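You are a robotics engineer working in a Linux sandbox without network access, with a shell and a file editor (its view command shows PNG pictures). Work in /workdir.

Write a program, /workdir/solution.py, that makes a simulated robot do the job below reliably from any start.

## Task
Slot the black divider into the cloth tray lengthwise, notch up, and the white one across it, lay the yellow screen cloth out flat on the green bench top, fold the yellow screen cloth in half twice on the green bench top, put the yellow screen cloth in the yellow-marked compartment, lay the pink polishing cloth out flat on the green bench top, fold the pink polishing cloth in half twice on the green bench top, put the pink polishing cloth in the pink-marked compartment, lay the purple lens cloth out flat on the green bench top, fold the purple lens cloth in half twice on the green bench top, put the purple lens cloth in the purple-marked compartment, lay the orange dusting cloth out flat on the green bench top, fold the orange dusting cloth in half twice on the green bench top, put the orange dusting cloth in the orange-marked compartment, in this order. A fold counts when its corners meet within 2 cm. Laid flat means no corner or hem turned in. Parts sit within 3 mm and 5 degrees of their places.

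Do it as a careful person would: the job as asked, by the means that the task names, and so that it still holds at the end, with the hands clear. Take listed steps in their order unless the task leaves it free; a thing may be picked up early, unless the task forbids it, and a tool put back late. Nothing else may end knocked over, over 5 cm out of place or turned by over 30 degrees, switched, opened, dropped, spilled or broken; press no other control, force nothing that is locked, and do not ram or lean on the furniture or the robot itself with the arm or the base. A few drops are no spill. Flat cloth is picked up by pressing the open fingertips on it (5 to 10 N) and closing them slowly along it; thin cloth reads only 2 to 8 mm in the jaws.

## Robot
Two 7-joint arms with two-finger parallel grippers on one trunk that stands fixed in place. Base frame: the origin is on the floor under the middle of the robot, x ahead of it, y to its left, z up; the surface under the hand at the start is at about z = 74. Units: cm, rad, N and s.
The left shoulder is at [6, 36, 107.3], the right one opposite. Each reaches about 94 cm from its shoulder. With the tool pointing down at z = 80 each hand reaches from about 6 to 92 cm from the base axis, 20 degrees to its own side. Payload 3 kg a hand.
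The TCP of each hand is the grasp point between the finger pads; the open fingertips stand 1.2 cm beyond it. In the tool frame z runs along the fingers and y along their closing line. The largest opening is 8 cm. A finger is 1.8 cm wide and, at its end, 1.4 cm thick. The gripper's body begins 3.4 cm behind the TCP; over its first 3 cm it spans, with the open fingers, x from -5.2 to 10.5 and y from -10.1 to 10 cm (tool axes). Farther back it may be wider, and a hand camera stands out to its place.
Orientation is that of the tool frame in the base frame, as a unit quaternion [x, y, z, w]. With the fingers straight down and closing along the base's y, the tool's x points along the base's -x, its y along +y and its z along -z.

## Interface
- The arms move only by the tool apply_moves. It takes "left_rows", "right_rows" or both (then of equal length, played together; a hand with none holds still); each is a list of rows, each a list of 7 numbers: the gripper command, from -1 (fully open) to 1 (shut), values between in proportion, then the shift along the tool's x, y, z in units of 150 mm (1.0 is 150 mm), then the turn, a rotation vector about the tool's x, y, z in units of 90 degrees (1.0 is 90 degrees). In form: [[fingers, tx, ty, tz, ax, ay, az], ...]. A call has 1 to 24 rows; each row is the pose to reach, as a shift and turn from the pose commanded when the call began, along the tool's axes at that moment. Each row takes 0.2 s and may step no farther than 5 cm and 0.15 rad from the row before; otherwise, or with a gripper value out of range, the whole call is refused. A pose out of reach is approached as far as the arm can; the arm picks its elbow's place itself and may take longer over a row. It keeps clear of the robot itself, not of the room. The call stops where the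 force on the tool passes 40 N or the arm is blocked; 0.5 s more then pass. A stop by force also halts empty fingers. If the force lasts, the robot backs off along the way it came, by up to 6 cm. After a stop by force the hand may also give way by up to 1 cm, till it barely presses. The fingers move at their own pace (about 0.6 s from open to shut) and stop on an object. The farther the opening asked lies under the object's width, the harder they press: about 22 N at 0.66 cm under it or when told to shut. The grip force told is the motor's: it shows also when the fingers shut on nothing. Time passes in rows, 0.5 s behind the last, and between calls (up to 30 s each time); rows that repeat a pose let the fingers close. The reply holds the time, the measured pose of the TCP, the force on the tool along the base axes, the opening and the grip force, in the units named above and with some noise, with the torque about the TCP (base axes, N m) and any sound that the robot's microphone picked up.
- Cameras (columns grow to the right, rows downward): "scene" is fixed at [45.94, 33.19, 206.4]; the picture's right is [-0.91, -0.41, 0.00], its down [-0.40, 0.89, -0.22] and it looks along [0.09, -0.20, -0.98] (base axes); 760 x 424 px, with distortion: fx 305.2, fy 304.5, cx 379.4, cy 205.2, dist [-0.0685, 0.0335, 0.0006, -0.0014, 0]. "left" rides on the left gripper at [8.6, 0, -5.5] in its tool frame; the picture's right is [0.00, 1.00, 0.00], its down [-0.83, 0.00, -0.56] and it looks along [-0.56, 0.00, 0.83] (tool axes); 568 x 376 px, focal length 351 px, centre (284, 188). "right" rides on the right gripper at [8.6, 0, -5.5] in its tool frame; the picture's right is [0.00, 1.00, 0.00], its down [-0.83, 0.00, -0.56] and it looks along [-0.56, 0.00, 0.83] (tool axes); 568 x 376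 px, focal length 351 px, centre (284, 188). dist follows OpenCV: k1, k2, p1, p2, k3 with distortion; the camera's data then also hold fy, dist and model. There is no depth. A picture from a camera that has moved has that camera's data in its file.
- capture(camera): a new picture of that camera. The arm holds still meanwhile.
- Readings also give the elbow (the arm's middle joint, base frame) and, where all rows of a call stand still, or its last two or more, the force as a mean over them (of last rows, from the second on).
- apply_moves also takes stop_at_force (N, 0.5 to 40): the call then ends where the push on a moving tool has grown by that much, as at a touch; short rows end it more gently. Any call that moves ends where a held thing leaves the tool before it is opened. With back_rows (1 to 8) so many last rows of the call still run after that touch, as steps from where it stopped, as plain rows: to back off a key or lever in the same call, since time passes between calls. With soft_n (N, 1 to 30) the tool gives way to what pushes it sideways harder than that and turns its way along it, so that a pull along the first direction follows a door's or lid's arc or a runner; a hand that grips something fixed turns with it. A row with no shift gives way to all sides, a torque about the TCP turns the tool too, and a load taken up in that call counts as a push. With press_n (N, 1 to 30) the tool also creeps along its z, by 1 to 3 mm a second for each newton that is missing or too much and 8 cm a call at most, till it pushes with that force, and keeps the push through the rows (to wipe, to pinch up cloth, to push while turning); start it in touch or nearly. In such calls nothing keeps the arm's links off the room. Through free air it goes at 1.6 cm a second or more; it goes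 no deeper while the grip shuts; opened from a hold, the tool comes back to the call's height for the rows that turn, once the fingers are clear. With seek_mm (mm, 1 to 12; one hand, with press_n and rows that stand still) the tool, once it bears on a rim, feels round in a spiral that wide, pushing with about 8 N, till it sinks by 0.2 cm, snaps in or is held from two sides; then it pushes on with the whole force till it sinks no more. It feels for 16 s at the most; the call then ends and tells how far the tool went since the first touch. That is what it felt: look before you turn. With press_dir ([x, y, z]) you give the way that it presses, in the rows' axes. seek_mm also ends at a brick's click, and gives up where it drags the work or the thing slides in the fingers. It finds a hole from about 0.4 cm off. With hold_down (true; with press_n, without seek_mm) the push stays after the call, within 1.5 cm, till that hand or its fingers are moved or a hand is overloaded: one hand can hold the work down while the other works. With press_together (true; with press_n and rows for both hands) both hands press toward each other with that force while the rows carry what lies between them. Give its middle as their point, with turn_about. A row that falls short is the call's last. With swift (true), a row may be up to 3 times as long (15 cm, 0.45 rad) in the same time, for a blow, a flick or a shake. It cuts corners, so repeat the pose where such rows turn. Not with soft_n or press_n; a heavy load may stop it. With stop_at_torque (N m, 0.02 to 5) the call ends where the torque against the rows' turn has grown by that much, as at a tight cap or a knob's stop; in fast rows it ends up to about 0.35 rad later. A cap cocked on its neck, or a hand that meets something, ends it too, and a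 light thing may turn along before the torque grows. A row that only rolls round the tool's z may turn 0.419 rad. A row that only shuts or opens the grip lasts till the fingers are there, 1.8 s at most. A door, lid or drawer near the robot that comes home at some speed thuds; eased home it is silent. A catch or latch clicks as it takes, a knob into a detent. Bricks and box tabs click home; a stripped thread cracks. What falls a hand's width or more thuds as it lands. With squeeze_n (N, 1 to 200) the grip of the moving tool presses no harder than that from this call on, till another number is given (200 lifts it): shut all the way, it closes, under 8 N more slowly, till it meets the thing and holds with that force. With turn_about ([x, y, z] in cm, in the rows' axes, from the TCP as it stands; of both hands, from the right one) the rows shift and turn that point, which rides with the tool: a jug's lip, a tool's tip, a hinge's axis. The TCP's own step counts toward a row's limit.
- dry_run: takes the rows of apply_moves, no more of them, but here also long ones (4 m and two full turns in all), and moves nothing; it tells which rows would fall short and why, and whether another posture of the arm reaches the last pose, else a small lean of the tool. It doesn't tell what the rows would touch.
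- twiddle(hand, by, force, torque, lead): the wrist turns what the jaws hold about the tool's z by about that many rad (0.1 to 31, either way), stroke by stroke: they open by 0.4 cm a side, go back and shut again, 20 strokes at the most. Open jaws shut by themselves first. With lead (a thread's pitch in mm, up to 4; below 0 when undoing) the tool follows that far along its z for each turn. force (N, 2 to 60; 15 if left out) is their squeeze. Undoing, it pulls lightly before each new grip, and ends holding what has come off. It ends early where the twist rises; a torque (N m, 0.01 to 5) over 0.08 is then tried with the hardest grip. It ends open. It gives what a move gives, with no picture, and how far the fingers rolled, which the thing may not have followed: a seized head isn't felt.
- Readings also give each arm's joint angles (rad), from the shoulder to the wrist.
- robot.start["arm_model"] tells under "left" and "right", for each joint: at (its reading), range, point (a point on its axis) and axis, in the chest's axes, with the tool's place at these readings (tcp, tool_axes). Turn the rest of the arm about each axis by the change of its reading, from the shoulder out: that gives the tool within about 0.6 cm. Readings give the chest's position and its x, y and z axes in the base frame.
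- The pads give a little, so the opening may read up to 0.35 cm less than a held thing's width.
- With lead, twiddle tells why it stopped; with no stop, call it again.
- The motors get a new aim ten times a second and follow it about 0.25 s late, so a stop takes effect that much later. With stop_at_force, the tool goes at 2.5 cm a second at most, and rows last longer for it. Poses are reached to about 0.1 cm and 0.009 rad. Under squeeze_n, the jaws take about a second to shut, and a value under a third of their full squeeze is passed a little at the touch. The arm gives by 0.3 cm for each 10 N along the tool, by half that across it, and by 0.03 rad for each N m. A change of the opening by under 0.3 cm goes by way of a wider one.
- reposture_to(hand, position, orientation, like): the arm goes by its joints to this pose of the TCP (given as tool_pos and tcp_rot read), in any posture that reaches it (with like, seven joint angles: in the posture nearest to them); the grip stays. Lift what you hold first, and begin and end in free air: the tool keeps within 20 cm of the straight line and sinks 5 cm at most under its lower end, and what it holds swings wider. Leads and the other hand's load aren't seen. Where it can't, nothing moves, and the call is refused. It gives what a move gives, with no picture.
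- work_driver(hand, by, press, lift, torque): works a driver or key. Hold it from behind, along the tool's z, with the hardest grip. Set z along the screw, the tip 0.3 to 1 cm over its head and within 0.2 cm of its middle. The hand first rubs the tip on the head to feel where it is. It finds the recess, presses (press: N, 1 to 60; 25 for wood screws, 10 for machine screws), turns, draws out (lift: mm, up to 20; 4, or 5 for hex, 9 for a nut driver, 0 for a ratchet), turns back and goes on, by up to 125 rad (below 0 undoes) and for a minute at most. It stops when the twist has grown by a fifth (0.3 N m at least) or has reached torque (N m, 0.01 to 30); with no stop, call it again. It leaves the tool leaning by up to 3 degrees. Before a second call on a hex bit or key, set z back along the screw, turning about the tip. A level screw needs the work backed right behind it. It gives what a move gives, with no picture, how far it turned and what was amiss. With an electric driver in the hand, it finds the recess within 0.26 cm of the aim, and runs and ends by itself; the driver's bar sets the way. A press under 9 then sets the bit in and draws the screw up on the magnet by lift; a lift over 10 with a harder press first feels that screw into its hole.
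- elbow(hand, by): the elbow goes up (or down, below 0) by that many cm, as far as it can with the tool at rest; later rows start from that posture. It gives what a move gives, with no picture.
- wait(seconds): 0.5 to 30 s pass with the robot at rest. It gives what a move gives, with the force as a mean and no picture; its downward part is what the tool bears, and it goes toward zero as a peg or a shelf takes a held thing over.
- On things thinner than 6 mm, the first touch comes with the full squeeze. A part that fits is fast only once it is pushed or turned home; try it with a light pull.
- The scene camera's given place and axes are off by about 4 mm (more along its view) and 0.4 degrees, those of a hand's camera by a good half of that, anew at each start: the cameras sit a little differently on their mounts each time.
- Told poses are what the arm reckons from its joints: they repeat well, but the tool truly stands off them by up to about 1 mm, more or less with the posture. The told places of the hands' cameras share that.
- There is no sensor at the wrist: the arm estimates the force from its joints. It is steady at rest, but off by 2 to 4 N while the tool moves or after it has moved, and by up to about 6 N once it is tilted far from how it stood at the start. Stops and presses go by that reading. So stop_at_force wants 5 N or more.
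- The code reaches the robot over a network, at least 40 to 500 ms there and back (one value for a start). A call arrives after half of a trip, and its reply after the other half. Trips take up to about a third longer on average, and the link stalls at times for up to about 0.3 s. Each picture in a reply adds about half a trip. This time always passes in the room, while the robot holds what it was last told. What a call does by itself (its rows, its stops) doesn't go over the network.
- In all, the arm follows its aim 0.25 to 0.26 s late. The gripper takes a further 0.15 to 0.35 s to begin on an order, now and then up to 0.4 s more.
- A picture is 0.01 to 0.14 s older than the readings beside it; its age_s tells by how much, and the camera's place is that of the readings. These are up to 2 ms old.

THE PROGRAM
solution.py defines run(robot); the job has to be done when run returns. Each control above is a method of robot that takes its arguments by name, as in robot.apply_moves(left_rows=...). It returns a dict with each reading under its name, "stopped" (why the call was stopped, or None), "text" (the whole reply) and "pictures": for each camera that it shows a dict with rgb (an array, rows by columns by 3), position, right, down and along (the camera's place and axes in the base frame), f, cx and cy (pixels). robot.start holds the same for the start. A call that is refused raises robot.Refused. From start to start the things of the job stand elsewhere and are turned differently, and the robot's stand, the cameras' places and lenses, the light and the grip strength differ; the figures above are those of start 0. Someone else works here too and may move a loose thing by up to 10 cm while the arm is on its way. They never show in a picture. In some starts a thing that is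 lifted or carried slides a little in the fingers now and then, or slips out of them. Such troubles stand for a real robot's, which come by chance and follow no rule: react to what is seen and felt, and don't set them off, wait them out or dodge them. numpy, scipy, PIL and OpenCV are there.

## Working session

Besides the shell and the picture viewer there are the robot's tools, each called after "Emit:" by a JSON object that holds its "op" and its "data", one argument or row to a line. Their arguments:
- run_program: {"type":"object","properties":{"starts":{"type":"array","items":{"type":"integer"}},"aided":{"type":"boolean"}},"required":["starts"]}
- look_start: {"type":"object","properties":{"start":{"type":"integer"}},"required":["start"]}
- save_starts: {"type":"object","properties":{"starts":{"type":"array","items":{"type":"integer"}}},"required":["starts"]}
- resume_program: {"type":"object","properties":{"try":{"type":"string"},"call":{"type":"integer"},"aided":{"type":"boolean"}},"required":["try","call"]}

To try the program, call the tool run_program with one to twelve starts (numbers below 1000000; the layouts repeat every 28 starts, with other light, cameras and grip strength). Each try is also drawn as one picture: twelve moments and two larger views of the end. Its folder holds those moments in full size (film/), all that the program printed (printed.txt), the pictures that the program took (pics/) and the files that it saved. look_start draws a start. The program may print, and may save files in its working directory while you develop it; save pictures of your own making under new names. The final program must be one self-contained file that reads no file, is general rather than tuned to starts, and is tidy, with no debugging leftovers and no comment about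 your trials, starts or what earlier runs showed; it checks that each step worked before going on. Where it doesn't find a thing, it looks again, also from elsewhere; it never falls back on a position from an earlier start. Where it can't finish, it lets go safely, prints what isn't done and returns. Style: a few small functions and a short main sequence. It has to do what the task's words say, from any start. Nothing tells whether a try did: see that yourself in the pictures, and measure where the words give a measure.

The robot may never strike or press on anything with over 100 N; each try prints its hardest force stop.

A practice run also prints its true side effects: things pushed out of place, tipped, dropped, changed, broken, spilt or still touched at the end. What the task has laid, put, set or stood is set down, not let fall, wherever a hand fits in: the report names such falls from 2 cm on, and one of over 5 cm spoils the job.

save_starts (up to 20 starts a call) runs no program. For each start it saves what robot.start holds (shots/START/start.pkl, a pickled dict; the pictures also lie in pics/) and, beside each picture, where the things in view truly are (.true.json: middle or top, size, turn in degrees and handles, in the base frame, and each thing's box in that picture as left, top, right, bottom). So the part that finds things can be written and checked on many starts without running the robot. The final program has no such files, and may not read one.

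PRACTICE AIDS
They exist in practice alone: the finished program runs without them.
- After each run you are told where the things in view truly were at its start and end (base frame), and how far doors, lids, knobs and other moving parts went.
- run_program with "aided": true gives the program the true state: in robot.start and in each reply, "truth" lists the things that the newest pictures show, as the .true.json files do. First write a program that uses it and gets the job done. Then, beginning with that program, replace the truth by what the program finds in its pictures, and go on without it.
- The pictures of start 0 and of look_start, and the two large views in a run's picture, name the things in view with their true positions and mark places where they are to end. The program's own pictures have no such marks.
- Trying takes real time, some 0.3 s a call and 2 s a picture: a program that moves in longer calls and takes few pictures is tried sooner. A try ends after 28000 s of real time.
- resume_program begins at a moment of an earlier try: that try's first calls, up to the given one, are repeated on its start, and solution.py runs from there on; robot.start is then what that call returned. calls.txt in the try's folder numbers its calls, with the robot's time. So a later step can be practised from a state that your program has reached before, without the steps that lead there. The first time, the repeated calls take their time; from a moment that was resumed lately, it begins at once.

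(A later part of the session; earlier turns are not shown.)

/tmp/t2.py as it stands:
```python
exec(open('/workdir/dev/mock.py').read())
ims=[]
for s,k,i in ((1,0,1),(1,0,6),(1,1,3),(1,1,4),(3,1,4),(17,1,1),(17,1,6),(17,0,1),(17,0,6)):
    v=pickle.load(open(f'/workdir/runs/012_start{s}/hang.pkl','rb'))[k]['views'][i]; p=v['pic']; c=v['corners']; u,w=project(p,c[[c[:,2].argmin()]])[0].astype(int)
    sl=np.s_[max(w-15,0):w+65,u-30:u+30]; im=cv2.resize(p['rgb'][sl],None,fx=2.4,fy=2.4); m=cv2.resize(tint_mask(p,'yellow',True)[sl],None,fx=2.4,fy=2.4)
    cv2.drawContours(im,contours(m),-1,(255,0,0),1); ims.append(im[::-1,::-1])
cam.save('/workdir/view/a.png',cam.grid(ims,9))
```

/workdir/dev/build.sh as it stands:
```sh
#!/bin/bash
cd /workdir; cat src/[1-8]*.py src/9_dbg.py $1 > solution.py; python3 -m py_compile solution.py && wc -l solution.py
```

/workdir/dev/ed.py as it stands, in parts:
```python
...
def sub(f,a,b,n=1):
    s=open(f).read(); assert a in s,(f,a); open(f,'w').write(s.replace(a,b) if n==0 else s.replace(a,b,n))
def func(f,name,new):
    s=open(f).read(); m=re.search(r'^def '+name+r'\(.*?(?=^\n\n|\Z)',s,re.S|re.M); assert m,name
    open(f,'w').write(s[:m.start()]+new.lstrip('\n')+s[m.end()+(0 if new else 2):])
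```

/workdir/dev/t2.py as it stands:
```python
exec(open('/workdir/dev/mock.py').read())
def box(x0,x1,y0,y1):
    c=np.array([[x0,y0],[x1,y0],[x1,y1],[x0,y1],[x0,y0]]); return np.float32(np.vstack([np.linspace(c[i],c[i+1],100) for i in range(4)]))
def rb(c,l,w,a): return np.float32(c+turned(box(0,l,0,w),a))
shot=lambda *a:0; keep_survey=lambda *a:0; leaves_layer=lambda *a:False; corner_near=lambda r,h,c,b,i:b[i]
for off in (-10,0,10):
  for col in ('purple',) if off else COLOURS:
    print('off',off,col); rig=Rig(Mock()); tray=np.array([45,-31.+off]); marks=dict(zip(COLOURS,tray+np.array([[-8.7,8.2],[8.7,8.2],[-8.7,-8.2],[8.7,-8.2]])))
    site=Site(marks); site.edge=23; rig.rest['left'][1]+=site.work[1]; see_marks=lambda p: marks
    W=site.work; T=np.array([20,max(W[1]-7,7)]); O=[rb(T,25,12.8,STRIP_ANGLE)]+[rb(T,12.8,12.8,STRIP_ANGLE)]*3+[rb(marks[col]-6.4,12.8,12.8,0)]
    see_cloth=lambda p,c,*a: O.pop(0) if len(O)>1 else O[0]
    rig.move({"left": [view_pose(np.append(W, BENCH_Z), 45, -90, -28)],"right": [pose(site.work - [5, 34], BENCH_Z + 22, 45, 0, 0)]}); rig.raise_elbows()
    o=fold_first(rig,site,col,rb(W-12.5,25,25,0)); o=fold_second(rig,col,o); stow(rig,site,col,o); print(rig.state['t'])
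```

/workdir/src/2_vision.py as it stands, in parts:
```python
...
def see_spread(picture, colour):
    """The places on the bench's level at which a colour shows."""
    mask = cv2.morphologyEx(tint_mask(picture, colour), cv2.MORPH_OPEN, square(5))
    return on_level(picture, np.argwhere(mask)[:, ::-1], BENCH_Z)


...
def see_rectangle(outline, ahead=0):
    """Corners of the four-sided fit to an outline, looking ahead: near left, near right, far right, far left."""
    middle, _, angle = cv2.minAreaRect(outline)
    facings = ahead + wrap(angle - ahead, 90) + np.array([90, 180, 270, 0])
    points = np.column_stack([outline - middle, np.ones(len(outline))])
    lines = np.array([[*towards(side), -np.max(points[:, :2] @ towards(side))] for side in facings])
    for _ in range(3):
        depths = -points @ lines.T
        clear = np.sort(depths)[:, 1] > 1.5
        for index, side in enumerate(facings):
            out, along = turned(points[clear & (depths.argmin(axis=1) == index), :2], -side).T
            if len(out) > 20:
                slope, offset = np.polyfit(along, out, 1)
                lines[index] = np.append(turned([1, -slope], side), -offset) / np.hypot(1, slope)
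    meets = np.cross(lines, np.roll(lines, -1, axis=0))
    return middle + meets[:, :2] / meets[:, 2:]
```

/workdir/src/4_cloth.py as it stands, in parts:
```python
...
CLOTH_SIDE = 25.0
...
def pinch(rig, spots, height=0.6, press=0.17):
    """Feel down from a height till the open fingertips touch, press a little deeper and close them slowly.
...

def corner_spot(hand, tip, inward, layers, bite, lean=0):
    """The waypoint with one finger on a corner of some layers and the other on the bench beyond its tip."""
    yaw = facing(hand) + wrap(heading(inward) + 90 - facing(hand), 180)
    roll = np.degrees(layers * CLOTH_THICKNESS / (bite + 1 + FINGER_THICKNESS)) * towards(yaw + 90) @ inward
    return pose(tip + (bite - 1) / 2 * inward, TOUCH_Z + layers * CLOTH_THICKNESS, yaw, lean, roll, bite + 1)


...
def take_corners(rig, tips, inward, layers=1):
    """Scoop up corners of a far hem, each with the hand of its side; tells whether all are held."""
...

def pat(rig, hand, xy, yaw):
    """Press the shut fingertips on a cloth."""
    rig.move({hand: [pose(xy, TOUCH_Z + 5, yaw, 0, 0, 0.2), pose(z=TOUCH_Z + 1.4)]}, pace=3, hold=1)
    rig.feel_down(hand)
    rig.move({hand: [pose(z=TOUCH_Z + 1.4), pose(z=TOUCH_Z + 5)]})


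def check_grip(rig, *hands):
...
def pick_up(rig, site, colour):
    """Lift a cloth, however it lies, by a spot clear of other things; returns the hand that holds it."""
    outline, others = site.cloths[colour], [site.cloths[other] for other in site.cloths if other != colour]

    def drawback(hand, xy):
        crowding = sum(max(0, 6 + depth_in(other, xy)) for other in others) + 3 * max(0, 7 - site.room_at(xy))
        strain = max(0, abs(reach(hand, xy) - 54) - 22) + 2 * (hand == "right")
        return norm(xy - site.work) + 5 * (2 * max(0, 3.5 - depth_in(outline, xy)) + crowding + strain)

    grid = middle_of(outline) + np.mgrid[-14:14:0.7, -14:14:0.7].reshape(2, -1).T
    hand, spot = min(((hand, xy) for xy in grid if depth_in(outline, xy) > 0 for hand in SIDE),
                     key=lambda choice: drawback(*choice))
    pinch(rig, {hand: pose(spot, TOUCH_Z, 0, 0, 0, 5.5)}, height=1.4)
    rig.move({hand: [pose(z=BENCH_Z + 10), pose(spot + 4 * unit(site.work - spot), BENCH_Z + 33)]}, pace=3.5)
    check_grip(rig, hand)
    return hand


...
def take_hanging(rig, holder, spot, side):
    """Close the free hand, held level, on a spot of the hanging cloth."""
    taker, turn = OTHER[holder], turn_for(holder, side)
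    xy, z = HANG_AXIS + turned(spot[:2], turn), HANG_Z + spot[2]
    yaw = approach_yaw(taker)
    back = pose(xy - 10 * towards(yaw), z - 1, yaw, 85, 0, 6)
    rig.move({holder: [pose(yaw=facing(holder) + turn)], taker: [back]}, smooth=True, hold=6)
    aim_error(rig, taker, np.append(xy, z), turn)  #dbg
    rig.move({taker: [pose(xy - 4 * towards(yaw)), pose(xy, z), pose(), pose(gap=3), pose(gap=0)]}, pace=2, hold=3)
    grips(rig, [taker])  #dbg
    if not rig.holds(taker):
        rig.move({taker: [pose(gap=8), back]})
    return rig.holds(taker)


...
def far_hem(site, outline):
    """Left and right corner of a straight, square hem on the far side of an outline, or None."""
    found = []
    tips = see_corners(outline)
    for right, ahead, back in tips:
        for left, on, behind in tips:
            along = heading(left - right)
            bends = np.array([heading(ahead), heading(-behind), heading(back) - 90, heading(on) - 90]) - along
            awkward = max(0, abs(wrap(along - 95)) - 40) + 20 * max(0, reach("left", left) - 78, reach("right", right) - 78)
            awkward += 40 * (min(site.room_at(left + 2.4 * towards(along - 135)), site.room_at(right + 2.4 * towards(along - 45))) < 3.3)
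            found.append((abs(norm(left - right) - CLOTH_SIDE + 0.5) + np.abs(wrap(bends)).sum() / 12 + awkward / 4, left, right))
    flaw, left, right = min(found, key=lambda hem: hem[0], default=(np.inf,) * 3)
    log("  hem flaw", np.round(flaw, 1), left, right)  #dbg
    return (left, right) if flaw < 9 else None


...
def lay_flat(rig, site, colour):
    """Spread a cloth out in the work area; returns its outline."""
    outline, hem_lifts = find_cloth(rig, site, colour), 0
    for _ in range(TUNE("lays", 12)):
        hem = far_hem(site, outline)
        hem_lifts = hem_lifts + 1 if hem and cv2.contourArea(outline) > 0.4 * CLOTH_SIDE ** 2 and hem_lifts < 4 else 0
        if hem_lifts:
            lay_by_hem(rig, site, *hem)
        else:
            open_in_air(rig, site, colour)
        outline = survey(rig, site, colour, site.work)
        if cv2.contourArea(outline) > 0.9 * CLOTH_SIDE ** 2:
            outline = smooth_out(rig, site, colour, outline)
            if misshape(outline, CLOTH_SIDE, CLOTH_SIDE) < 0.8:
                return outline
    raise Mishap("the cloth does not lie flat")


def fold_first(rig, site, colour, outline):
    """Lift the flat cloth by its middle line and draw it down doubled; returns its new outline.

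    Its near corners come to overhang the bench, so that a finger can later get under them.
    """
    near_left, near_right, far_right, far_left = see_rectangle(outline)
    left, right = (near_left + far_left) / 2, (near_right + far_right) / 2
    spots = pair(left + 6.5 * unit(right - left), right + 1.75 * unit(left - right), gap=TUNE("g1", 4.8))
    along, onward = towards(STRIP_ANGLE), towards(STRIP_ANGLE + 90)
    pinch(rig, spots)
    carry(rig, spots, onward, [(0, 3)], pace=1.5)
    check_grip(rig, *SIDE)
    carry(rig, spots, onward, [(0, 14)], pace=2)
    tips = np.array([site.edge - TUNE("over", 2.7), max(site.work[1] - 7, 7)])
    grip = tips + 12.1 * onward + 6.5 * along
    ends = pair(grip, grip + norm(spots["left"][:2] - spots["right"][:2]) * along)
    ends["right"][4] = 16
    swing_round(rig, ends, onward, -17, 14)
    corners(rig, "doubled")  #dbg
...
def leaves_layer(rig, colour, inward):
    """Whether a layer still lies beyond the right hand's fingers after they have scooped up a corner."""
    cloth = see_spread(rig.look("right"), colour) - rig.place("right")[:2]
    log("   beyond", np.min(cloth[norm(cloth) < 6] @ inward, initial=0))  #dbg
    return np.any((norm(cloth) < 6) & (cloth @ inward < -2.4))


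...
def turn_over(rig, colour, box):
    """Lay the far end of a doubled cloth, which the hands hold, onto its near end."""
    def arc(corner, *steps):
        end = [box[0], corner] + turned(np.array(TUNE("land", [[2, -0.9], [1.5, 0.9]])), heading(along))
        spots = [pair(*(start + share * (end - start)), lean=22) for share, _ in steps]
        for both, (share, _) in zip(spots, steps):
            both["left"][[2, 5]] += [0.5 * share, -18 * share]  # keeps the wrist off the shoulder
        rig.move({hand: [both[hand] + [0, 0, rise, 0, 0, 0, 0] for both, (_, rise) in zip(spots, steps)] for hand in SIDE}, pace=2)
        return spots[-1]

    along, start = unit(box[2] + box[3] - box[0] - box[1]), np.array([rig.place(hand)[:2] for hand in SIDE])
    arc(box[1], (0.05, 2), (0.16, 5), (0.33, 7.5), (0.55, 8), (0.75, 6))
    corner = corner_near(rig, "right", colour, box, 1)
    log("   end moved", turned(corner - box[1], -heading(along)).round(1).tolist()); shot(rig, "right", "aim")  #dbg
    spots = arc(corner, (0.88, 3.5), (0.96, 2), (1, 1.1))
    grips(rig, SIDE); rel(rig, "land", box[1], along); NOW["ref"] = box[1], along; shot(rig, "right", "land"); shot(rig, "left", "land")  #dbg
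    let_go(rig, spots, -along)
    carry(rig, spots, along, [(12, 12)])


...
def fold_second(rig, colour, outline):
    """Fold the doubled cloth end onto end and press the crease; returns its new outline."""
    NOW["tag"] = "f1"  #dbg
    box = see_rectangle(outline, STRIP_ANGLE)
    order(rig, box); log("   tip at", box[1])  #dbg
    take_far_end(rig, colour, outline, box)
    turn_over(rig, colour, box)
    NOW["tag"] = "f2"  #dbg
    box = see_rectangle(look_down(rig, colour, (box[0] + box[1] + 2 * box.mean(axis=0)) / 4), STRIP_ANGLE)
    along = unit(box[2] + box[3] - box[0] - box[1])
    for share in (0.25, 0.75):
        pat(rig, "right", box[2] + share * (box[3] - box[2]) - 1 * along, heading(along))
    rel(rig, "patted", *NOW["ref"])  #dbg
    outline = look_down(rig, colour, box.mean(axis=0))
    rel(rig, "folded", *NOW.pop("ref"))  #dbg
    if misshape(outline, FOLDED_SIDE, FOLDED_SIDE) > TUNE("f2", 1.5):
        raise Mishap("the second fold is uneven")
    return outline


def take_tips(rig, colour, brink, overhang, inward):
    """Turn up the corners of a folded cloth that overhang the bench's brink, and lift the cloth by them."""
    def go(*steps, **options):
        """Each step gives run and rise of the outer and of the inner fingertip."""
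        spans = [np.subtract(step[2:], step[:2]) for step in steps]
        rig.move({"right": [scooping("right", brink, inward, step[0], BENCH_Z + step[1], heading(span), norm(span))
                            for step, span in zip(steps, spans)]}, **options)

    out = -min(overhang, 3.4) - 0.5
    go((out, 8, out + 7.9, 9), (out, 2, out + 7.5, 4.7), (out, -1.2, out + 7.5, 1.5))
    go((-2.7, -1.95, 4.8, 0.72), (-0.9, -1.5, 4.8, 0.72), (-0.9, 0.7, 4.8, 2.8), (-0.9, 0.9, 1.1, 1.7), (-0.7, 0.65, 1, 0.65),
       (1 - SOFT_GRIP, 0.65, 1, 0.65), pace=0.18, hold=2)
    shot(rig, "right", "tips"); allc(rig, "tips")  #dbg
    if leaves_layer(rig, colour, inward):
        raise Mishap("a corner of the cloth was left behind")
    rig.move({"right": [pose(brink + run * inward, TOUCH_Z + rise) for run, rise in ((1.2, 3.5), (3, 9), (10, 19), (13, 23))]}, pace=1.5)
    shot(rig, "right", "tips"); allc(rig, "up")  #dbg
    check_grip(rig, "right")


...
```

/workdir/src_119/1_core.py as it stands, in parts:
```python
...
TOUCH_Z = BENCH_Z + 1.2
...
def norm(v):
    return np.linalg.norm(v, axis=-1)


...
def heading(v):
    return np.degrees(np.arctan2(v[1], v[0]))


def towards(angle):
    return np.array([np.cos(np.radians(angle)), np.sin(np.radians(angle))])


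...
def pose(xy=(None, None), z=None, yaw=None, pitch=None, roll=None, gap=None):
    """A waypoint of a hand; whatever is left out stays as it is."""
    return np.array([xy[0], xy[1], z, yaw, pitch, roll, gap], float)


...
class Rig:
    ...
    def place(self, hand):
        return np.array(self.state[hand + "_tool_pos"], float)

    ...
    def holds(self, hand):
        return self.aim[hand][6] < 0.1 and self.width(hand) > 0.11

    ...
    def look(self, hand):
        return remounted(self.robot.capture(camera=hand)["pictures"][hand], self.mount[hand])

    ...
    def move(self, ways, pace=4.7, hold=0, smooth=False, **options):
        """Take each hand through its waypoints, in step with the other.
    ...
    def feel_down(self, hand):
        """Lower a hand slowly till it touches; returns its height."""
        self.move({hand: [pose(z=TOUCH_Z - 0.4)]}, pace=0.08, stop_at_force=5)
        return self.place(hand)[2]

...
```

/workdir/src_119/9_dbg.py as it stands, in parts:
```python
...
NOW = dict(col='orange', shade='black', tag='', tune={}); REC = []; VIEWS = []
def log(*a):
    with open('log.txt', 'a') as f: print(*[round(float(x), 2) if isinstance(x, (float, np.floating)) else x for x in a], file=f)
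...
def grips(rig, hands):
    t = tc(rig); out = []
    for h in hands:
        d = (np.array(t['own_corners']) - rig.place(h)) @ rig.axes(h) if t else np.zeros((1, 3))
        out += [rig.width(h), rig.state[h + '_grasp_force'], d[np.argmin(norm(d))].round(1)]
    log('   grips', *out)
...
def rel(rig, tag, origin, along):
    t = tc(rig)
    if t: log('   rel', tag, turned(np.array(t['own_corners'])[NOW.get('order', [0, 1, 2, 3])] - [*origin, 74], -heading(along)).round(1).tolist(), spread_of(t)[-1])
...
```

View /workdir/view/a.png

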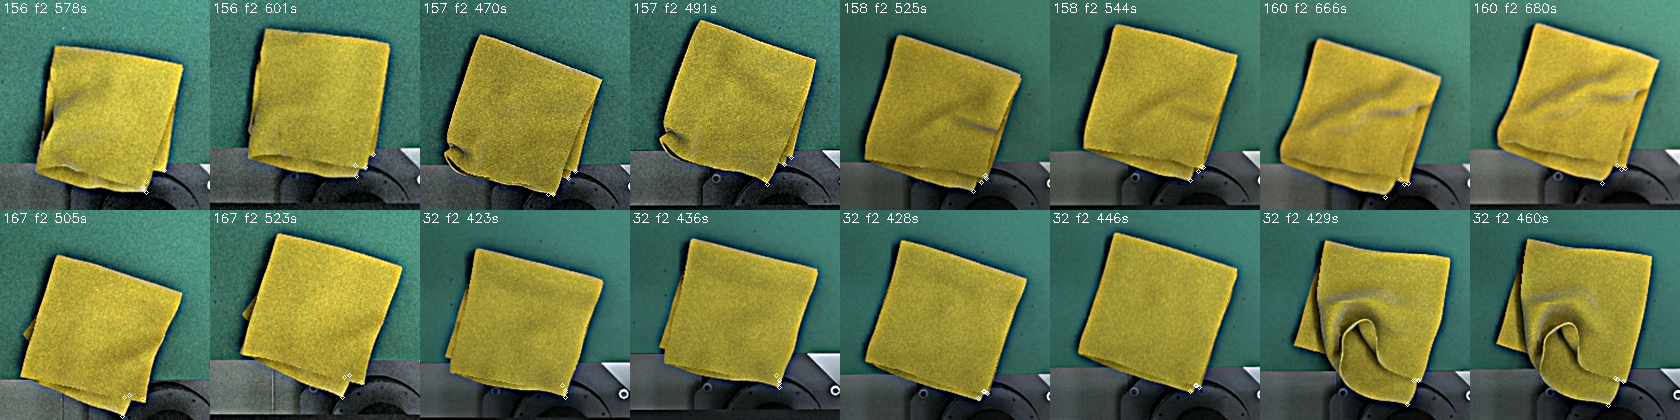

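```bash
cd /workdir && cp -r src src_120 && cat dev/ed.py && cat > /tmp/e.py <<'EOF'
exec(open('/workdir/dev/ed.py').read())
sub(L,'''def corner_spot(''','''def pinch_up(rig, spots, **options):
    """Pinch at some spots, again with any hand that stays empty."""
    for press in (0.17, 0.17, 0.23):
        empty = {hand: spot for hand, spot in spots.items() if not rig.holds(hand)}
        if empty:
            pinch(rig, empty, press=press, **options)


def corner_spot(''')
sub(L,"pinch(rig, {hand: pose(spot, TOUCH_Z, 0, 0, 0, 5.5)}, height=1.4)","pinch_up(rig, {hand: pose(spot, TOUCH_Z, 0, 0, 0, 5.5)}, height=1.6)")
sub(L,"    pinch(rig, spots)\n","    pinch_up(rig, spots)\n")
sub(L,'''    rig.move({taker: [pose(xy - 4 * towards(yaw)), pose(xy, z), pose(), pose(gap=3), pose(gap=0)]}, pace=2, hold=3)
    grips(rig, [taker])  #dbg
    if not rig.holds(taker):
        rig.move({taker: [pose(gap=8), back]})
    return rig.holds(taker)
''','''    for deeper in (0, 2):
        rig.move({taker: [pose(xy - 4 * towards(yaw), gap=6), pose(xy + deeper * towards(yaw), z + deeper / 2),
                          pose(), pose(gap=3), pose(gap=0)]}, pace=2, hold=3)
        grips(rig, [taker])  #dbg
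        if rig.holds(taker):
            return True
    rig.move({taker: [pose(gap=8), back]})
    return False
''')
sub(L,"if flaw < 9 else","if flaw < 11 else")
sub(L,"> 0.4 * CLOTH_SIDE ** 2 and","> 0.36 * CLOTH_SIDE ** 2 and")
func(L,'pat','''def pat(rig, hand, xy, yaw):
    """Press the shut fingertips on a cloth; returns the height at which they touch."""
    rig.move({hand: [pose(xy, TOUCH_Z + 5, yaw, 0, 0, 0.2), pose(z=TOUCH_Z + 1.4)]}, pace=3, hold=1)
    touch = rig.feel_down(hand)
    rig.move({hand: [pose(z=TOUCH_Z + 1.4), pose(z=TOUCH_Z + 5)]})
    return touch
''')
func(L,'leaves_layer','''def left_beyond(rig, colour, inward):
    """How far cloth still shows beyond the right hand's fingers after they have scooped up a corner."""
    cloth = see_spread(rig.look("right"), colour) - rig.place("right")[:2]
    log("   beyond", np.min(cloth[norm(cloth) < 6] @ inward, initial=0))  #dbg
    return -np.min(cloth[norm(cloth) < 6] @ inward, initial=0)
''')
sub(L,"    if leaves_layer(rig, colour, inward):","    if left_beyond(rig, colour, inward) > 2.4:")
sub(L,'''    for _ in range(3):
        rel(rig, "strip", tip, along)  #dbg
        if take_corners(rig, {"right": tip}, -along, 2) and not leaves_layer(rig, colour, -along):''','''    for shallower in (0.3, 0, -0.4):
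        rel(rig, "strip", tip, along)  #dbg
        if take_corners(rig, {"right": tip + shallower * along}, -along, 2) and left_beyond(rig, colour, -along) < 1.6:''')
sub(L,"[[2, -0.9], [1.5, 0.9]]","[[2, -0.9], [2.2, 0.7]]")
sub(L,"arc(box[1], (0.05, 2), (0.16, 5), (0.33, 7.5), (0.55, 8), (0.75, 6))","arc(box[1], (0.06, 3), (0.24, 7), (0.43, 11), (0.56, 14))\n    shot(rig, 'right', 'top'); rel(rig, 'top', box[1], along)  #dbg\n    arc(box[1], (0.64, 10.5), (0.76, 6))")
sub(L,'''    for share in (0.25, 0.75):
        pat(rig, "right", box[2] + share * (box[3] - box[2]) - 1 * along, heading(along))
    rel(rig, "patted", *NOW["ref"])  #dbg
''','''    for share in (0.75, 0.2):
        spot = box[2] + share * (box[3] - box[2])
        touch = pat(rig, "right", spot - along, heading(along))
    rel(rig, "patted", *NOW["ref"]); log("   touch", touch - TOUCH_Z)  #dbg
    rig.move({"right": [pose(spot - run * along, touch + rise) for run, rise in ((3.5, 3), (3.5, 0.35), (11.5, 0.35), (11.5, 3))]}, pace=1.2)
''')
EOF
python3 /tmp/e.py && cat > dev/m5.py <<'EOF'
NOW['tune'].update(first=2, steps=6, tries=2, f1=1.3, f2=2, lays=8)
LIMIT = 620
_lay = lay_flat
def lay_flat(rig, site, colour):
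    if rig.state['t'] > LIMIT - 250: raise Exception('time')
    return _lay(rig, site, colour)
_sv = survey
def survey(rig, *a):
    if rig.state['t'] > LIMIT - 120: raise Exception('time')
    return _sv(rig, *a)
EOF
bash dev/build.sh && python3 dev/t2.py | tail -8; bash dev/build.sh dev/m5.py; cat dev/flow.sh
```

```text
import re
C,V,T,L,M,D=['/workdir/src/'+n+'.py' for n in ('1_core','2_vision','3_tray','4_cloth','5_main','9_dbg')]
def sub(f,a,b,n=1):
    s=open(f).read(); assert a in s,(f,a); open(f,'w').write(s.replace(a,b) if n==0 else s.replace(a,b,n))
def func(f,name,new):
    s=open(f).read(); m=re.search(r'^def '+name+r'\(.*?(?=^\n\n|\Z)',s,re.S|re.M); assert m,name
    open(f,'w').write(s[:m.start()]+new.lstrip('\n')+s[m.end()+(0 if new else 2):])
1398 solution.py
  tight 22 [ 0.4  -0.01  0.46  2.94  0.21  0.54  0.57  2.11] [27. 10. 83.] [43.  5. 83.] ['carry', 'fold_first', '<module>']
  tight 21 [0.18 0.16 0.22 2.95 0.49 0.94 0.46 1.52] [31. 23. 78.] [47. 18. 78.] ['carry', 'fold_first', '<module>']
  tight 23 [-0.88  0.07  1.37  2.88  0.88  0.38  0.23  2.61] [30. 19. 82.] [27.  8. 81.] ['arc', 'turn_over', 'fold_second']
  tight 24 [-0.6   0.33  0.98  2.96  1.11  0.54  0.14  2.57] [26. 21. 77.] [22. 10. 76.] ['arc', 'turn_over', 'fold_second']
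  tight 24 [-0.6   0.33  0.98  2.96  1.11  0.54  0.14  2.57] [26. 21. 77.] [22. 10. 76.] ['carry', 'let_go', 'turn_over']
  tight 24 [-0.67  0.31  1.06  2.99  1.14  0.52  0.14  2.57] [25. 21. 77.] [21. 10. 77.] ['carry', 'let_go', 'turn_over']
  tight 21 [-0.59 -0.06  1.21  3.04  1.26  0.44  0.11  2.6 ] [22. 22. 80.] [19. 11. 79.] ['carry', 'let_go', 'turn_over']
171.8
1408 solution.py
#!/bin/bash
cd /workdir; for d in runs/$1*; do echo -n "== ${d#*start}: "; grep -E "^  hang |MISHAP|DONE|survey|hem flaw|shape|Error|SOUND.*thud" $d/log.txt | sed -E 's/ +/ /g; s/ hang (.)[a-z]* t [0-9.]+ low -([0-9]+).*/\1\2/; s/ hem flaw ([0-9.inf]+).*/h\1/; s/ survey [a-z]+ ([a-z0-9]+) t ([0-9]+)[.0-9]* area ([0-9False]+).* ([0-9.]+) ?\]$/ \1@\2 a\3 d\4/; s/ survey [a-z]+ ([a-z0-9]+) t ([0-9]+)[.0-9]* area ([0-9False]+).*/ \1@\2 a\3/; s/ shape .* blunt ([-0-9.]+) ragged ([0-9.]+)/b\1r\2/; s/\(.([a-z]+).,\)//' | cut -c1-70 | tr '\n' ' '; echo; done
```

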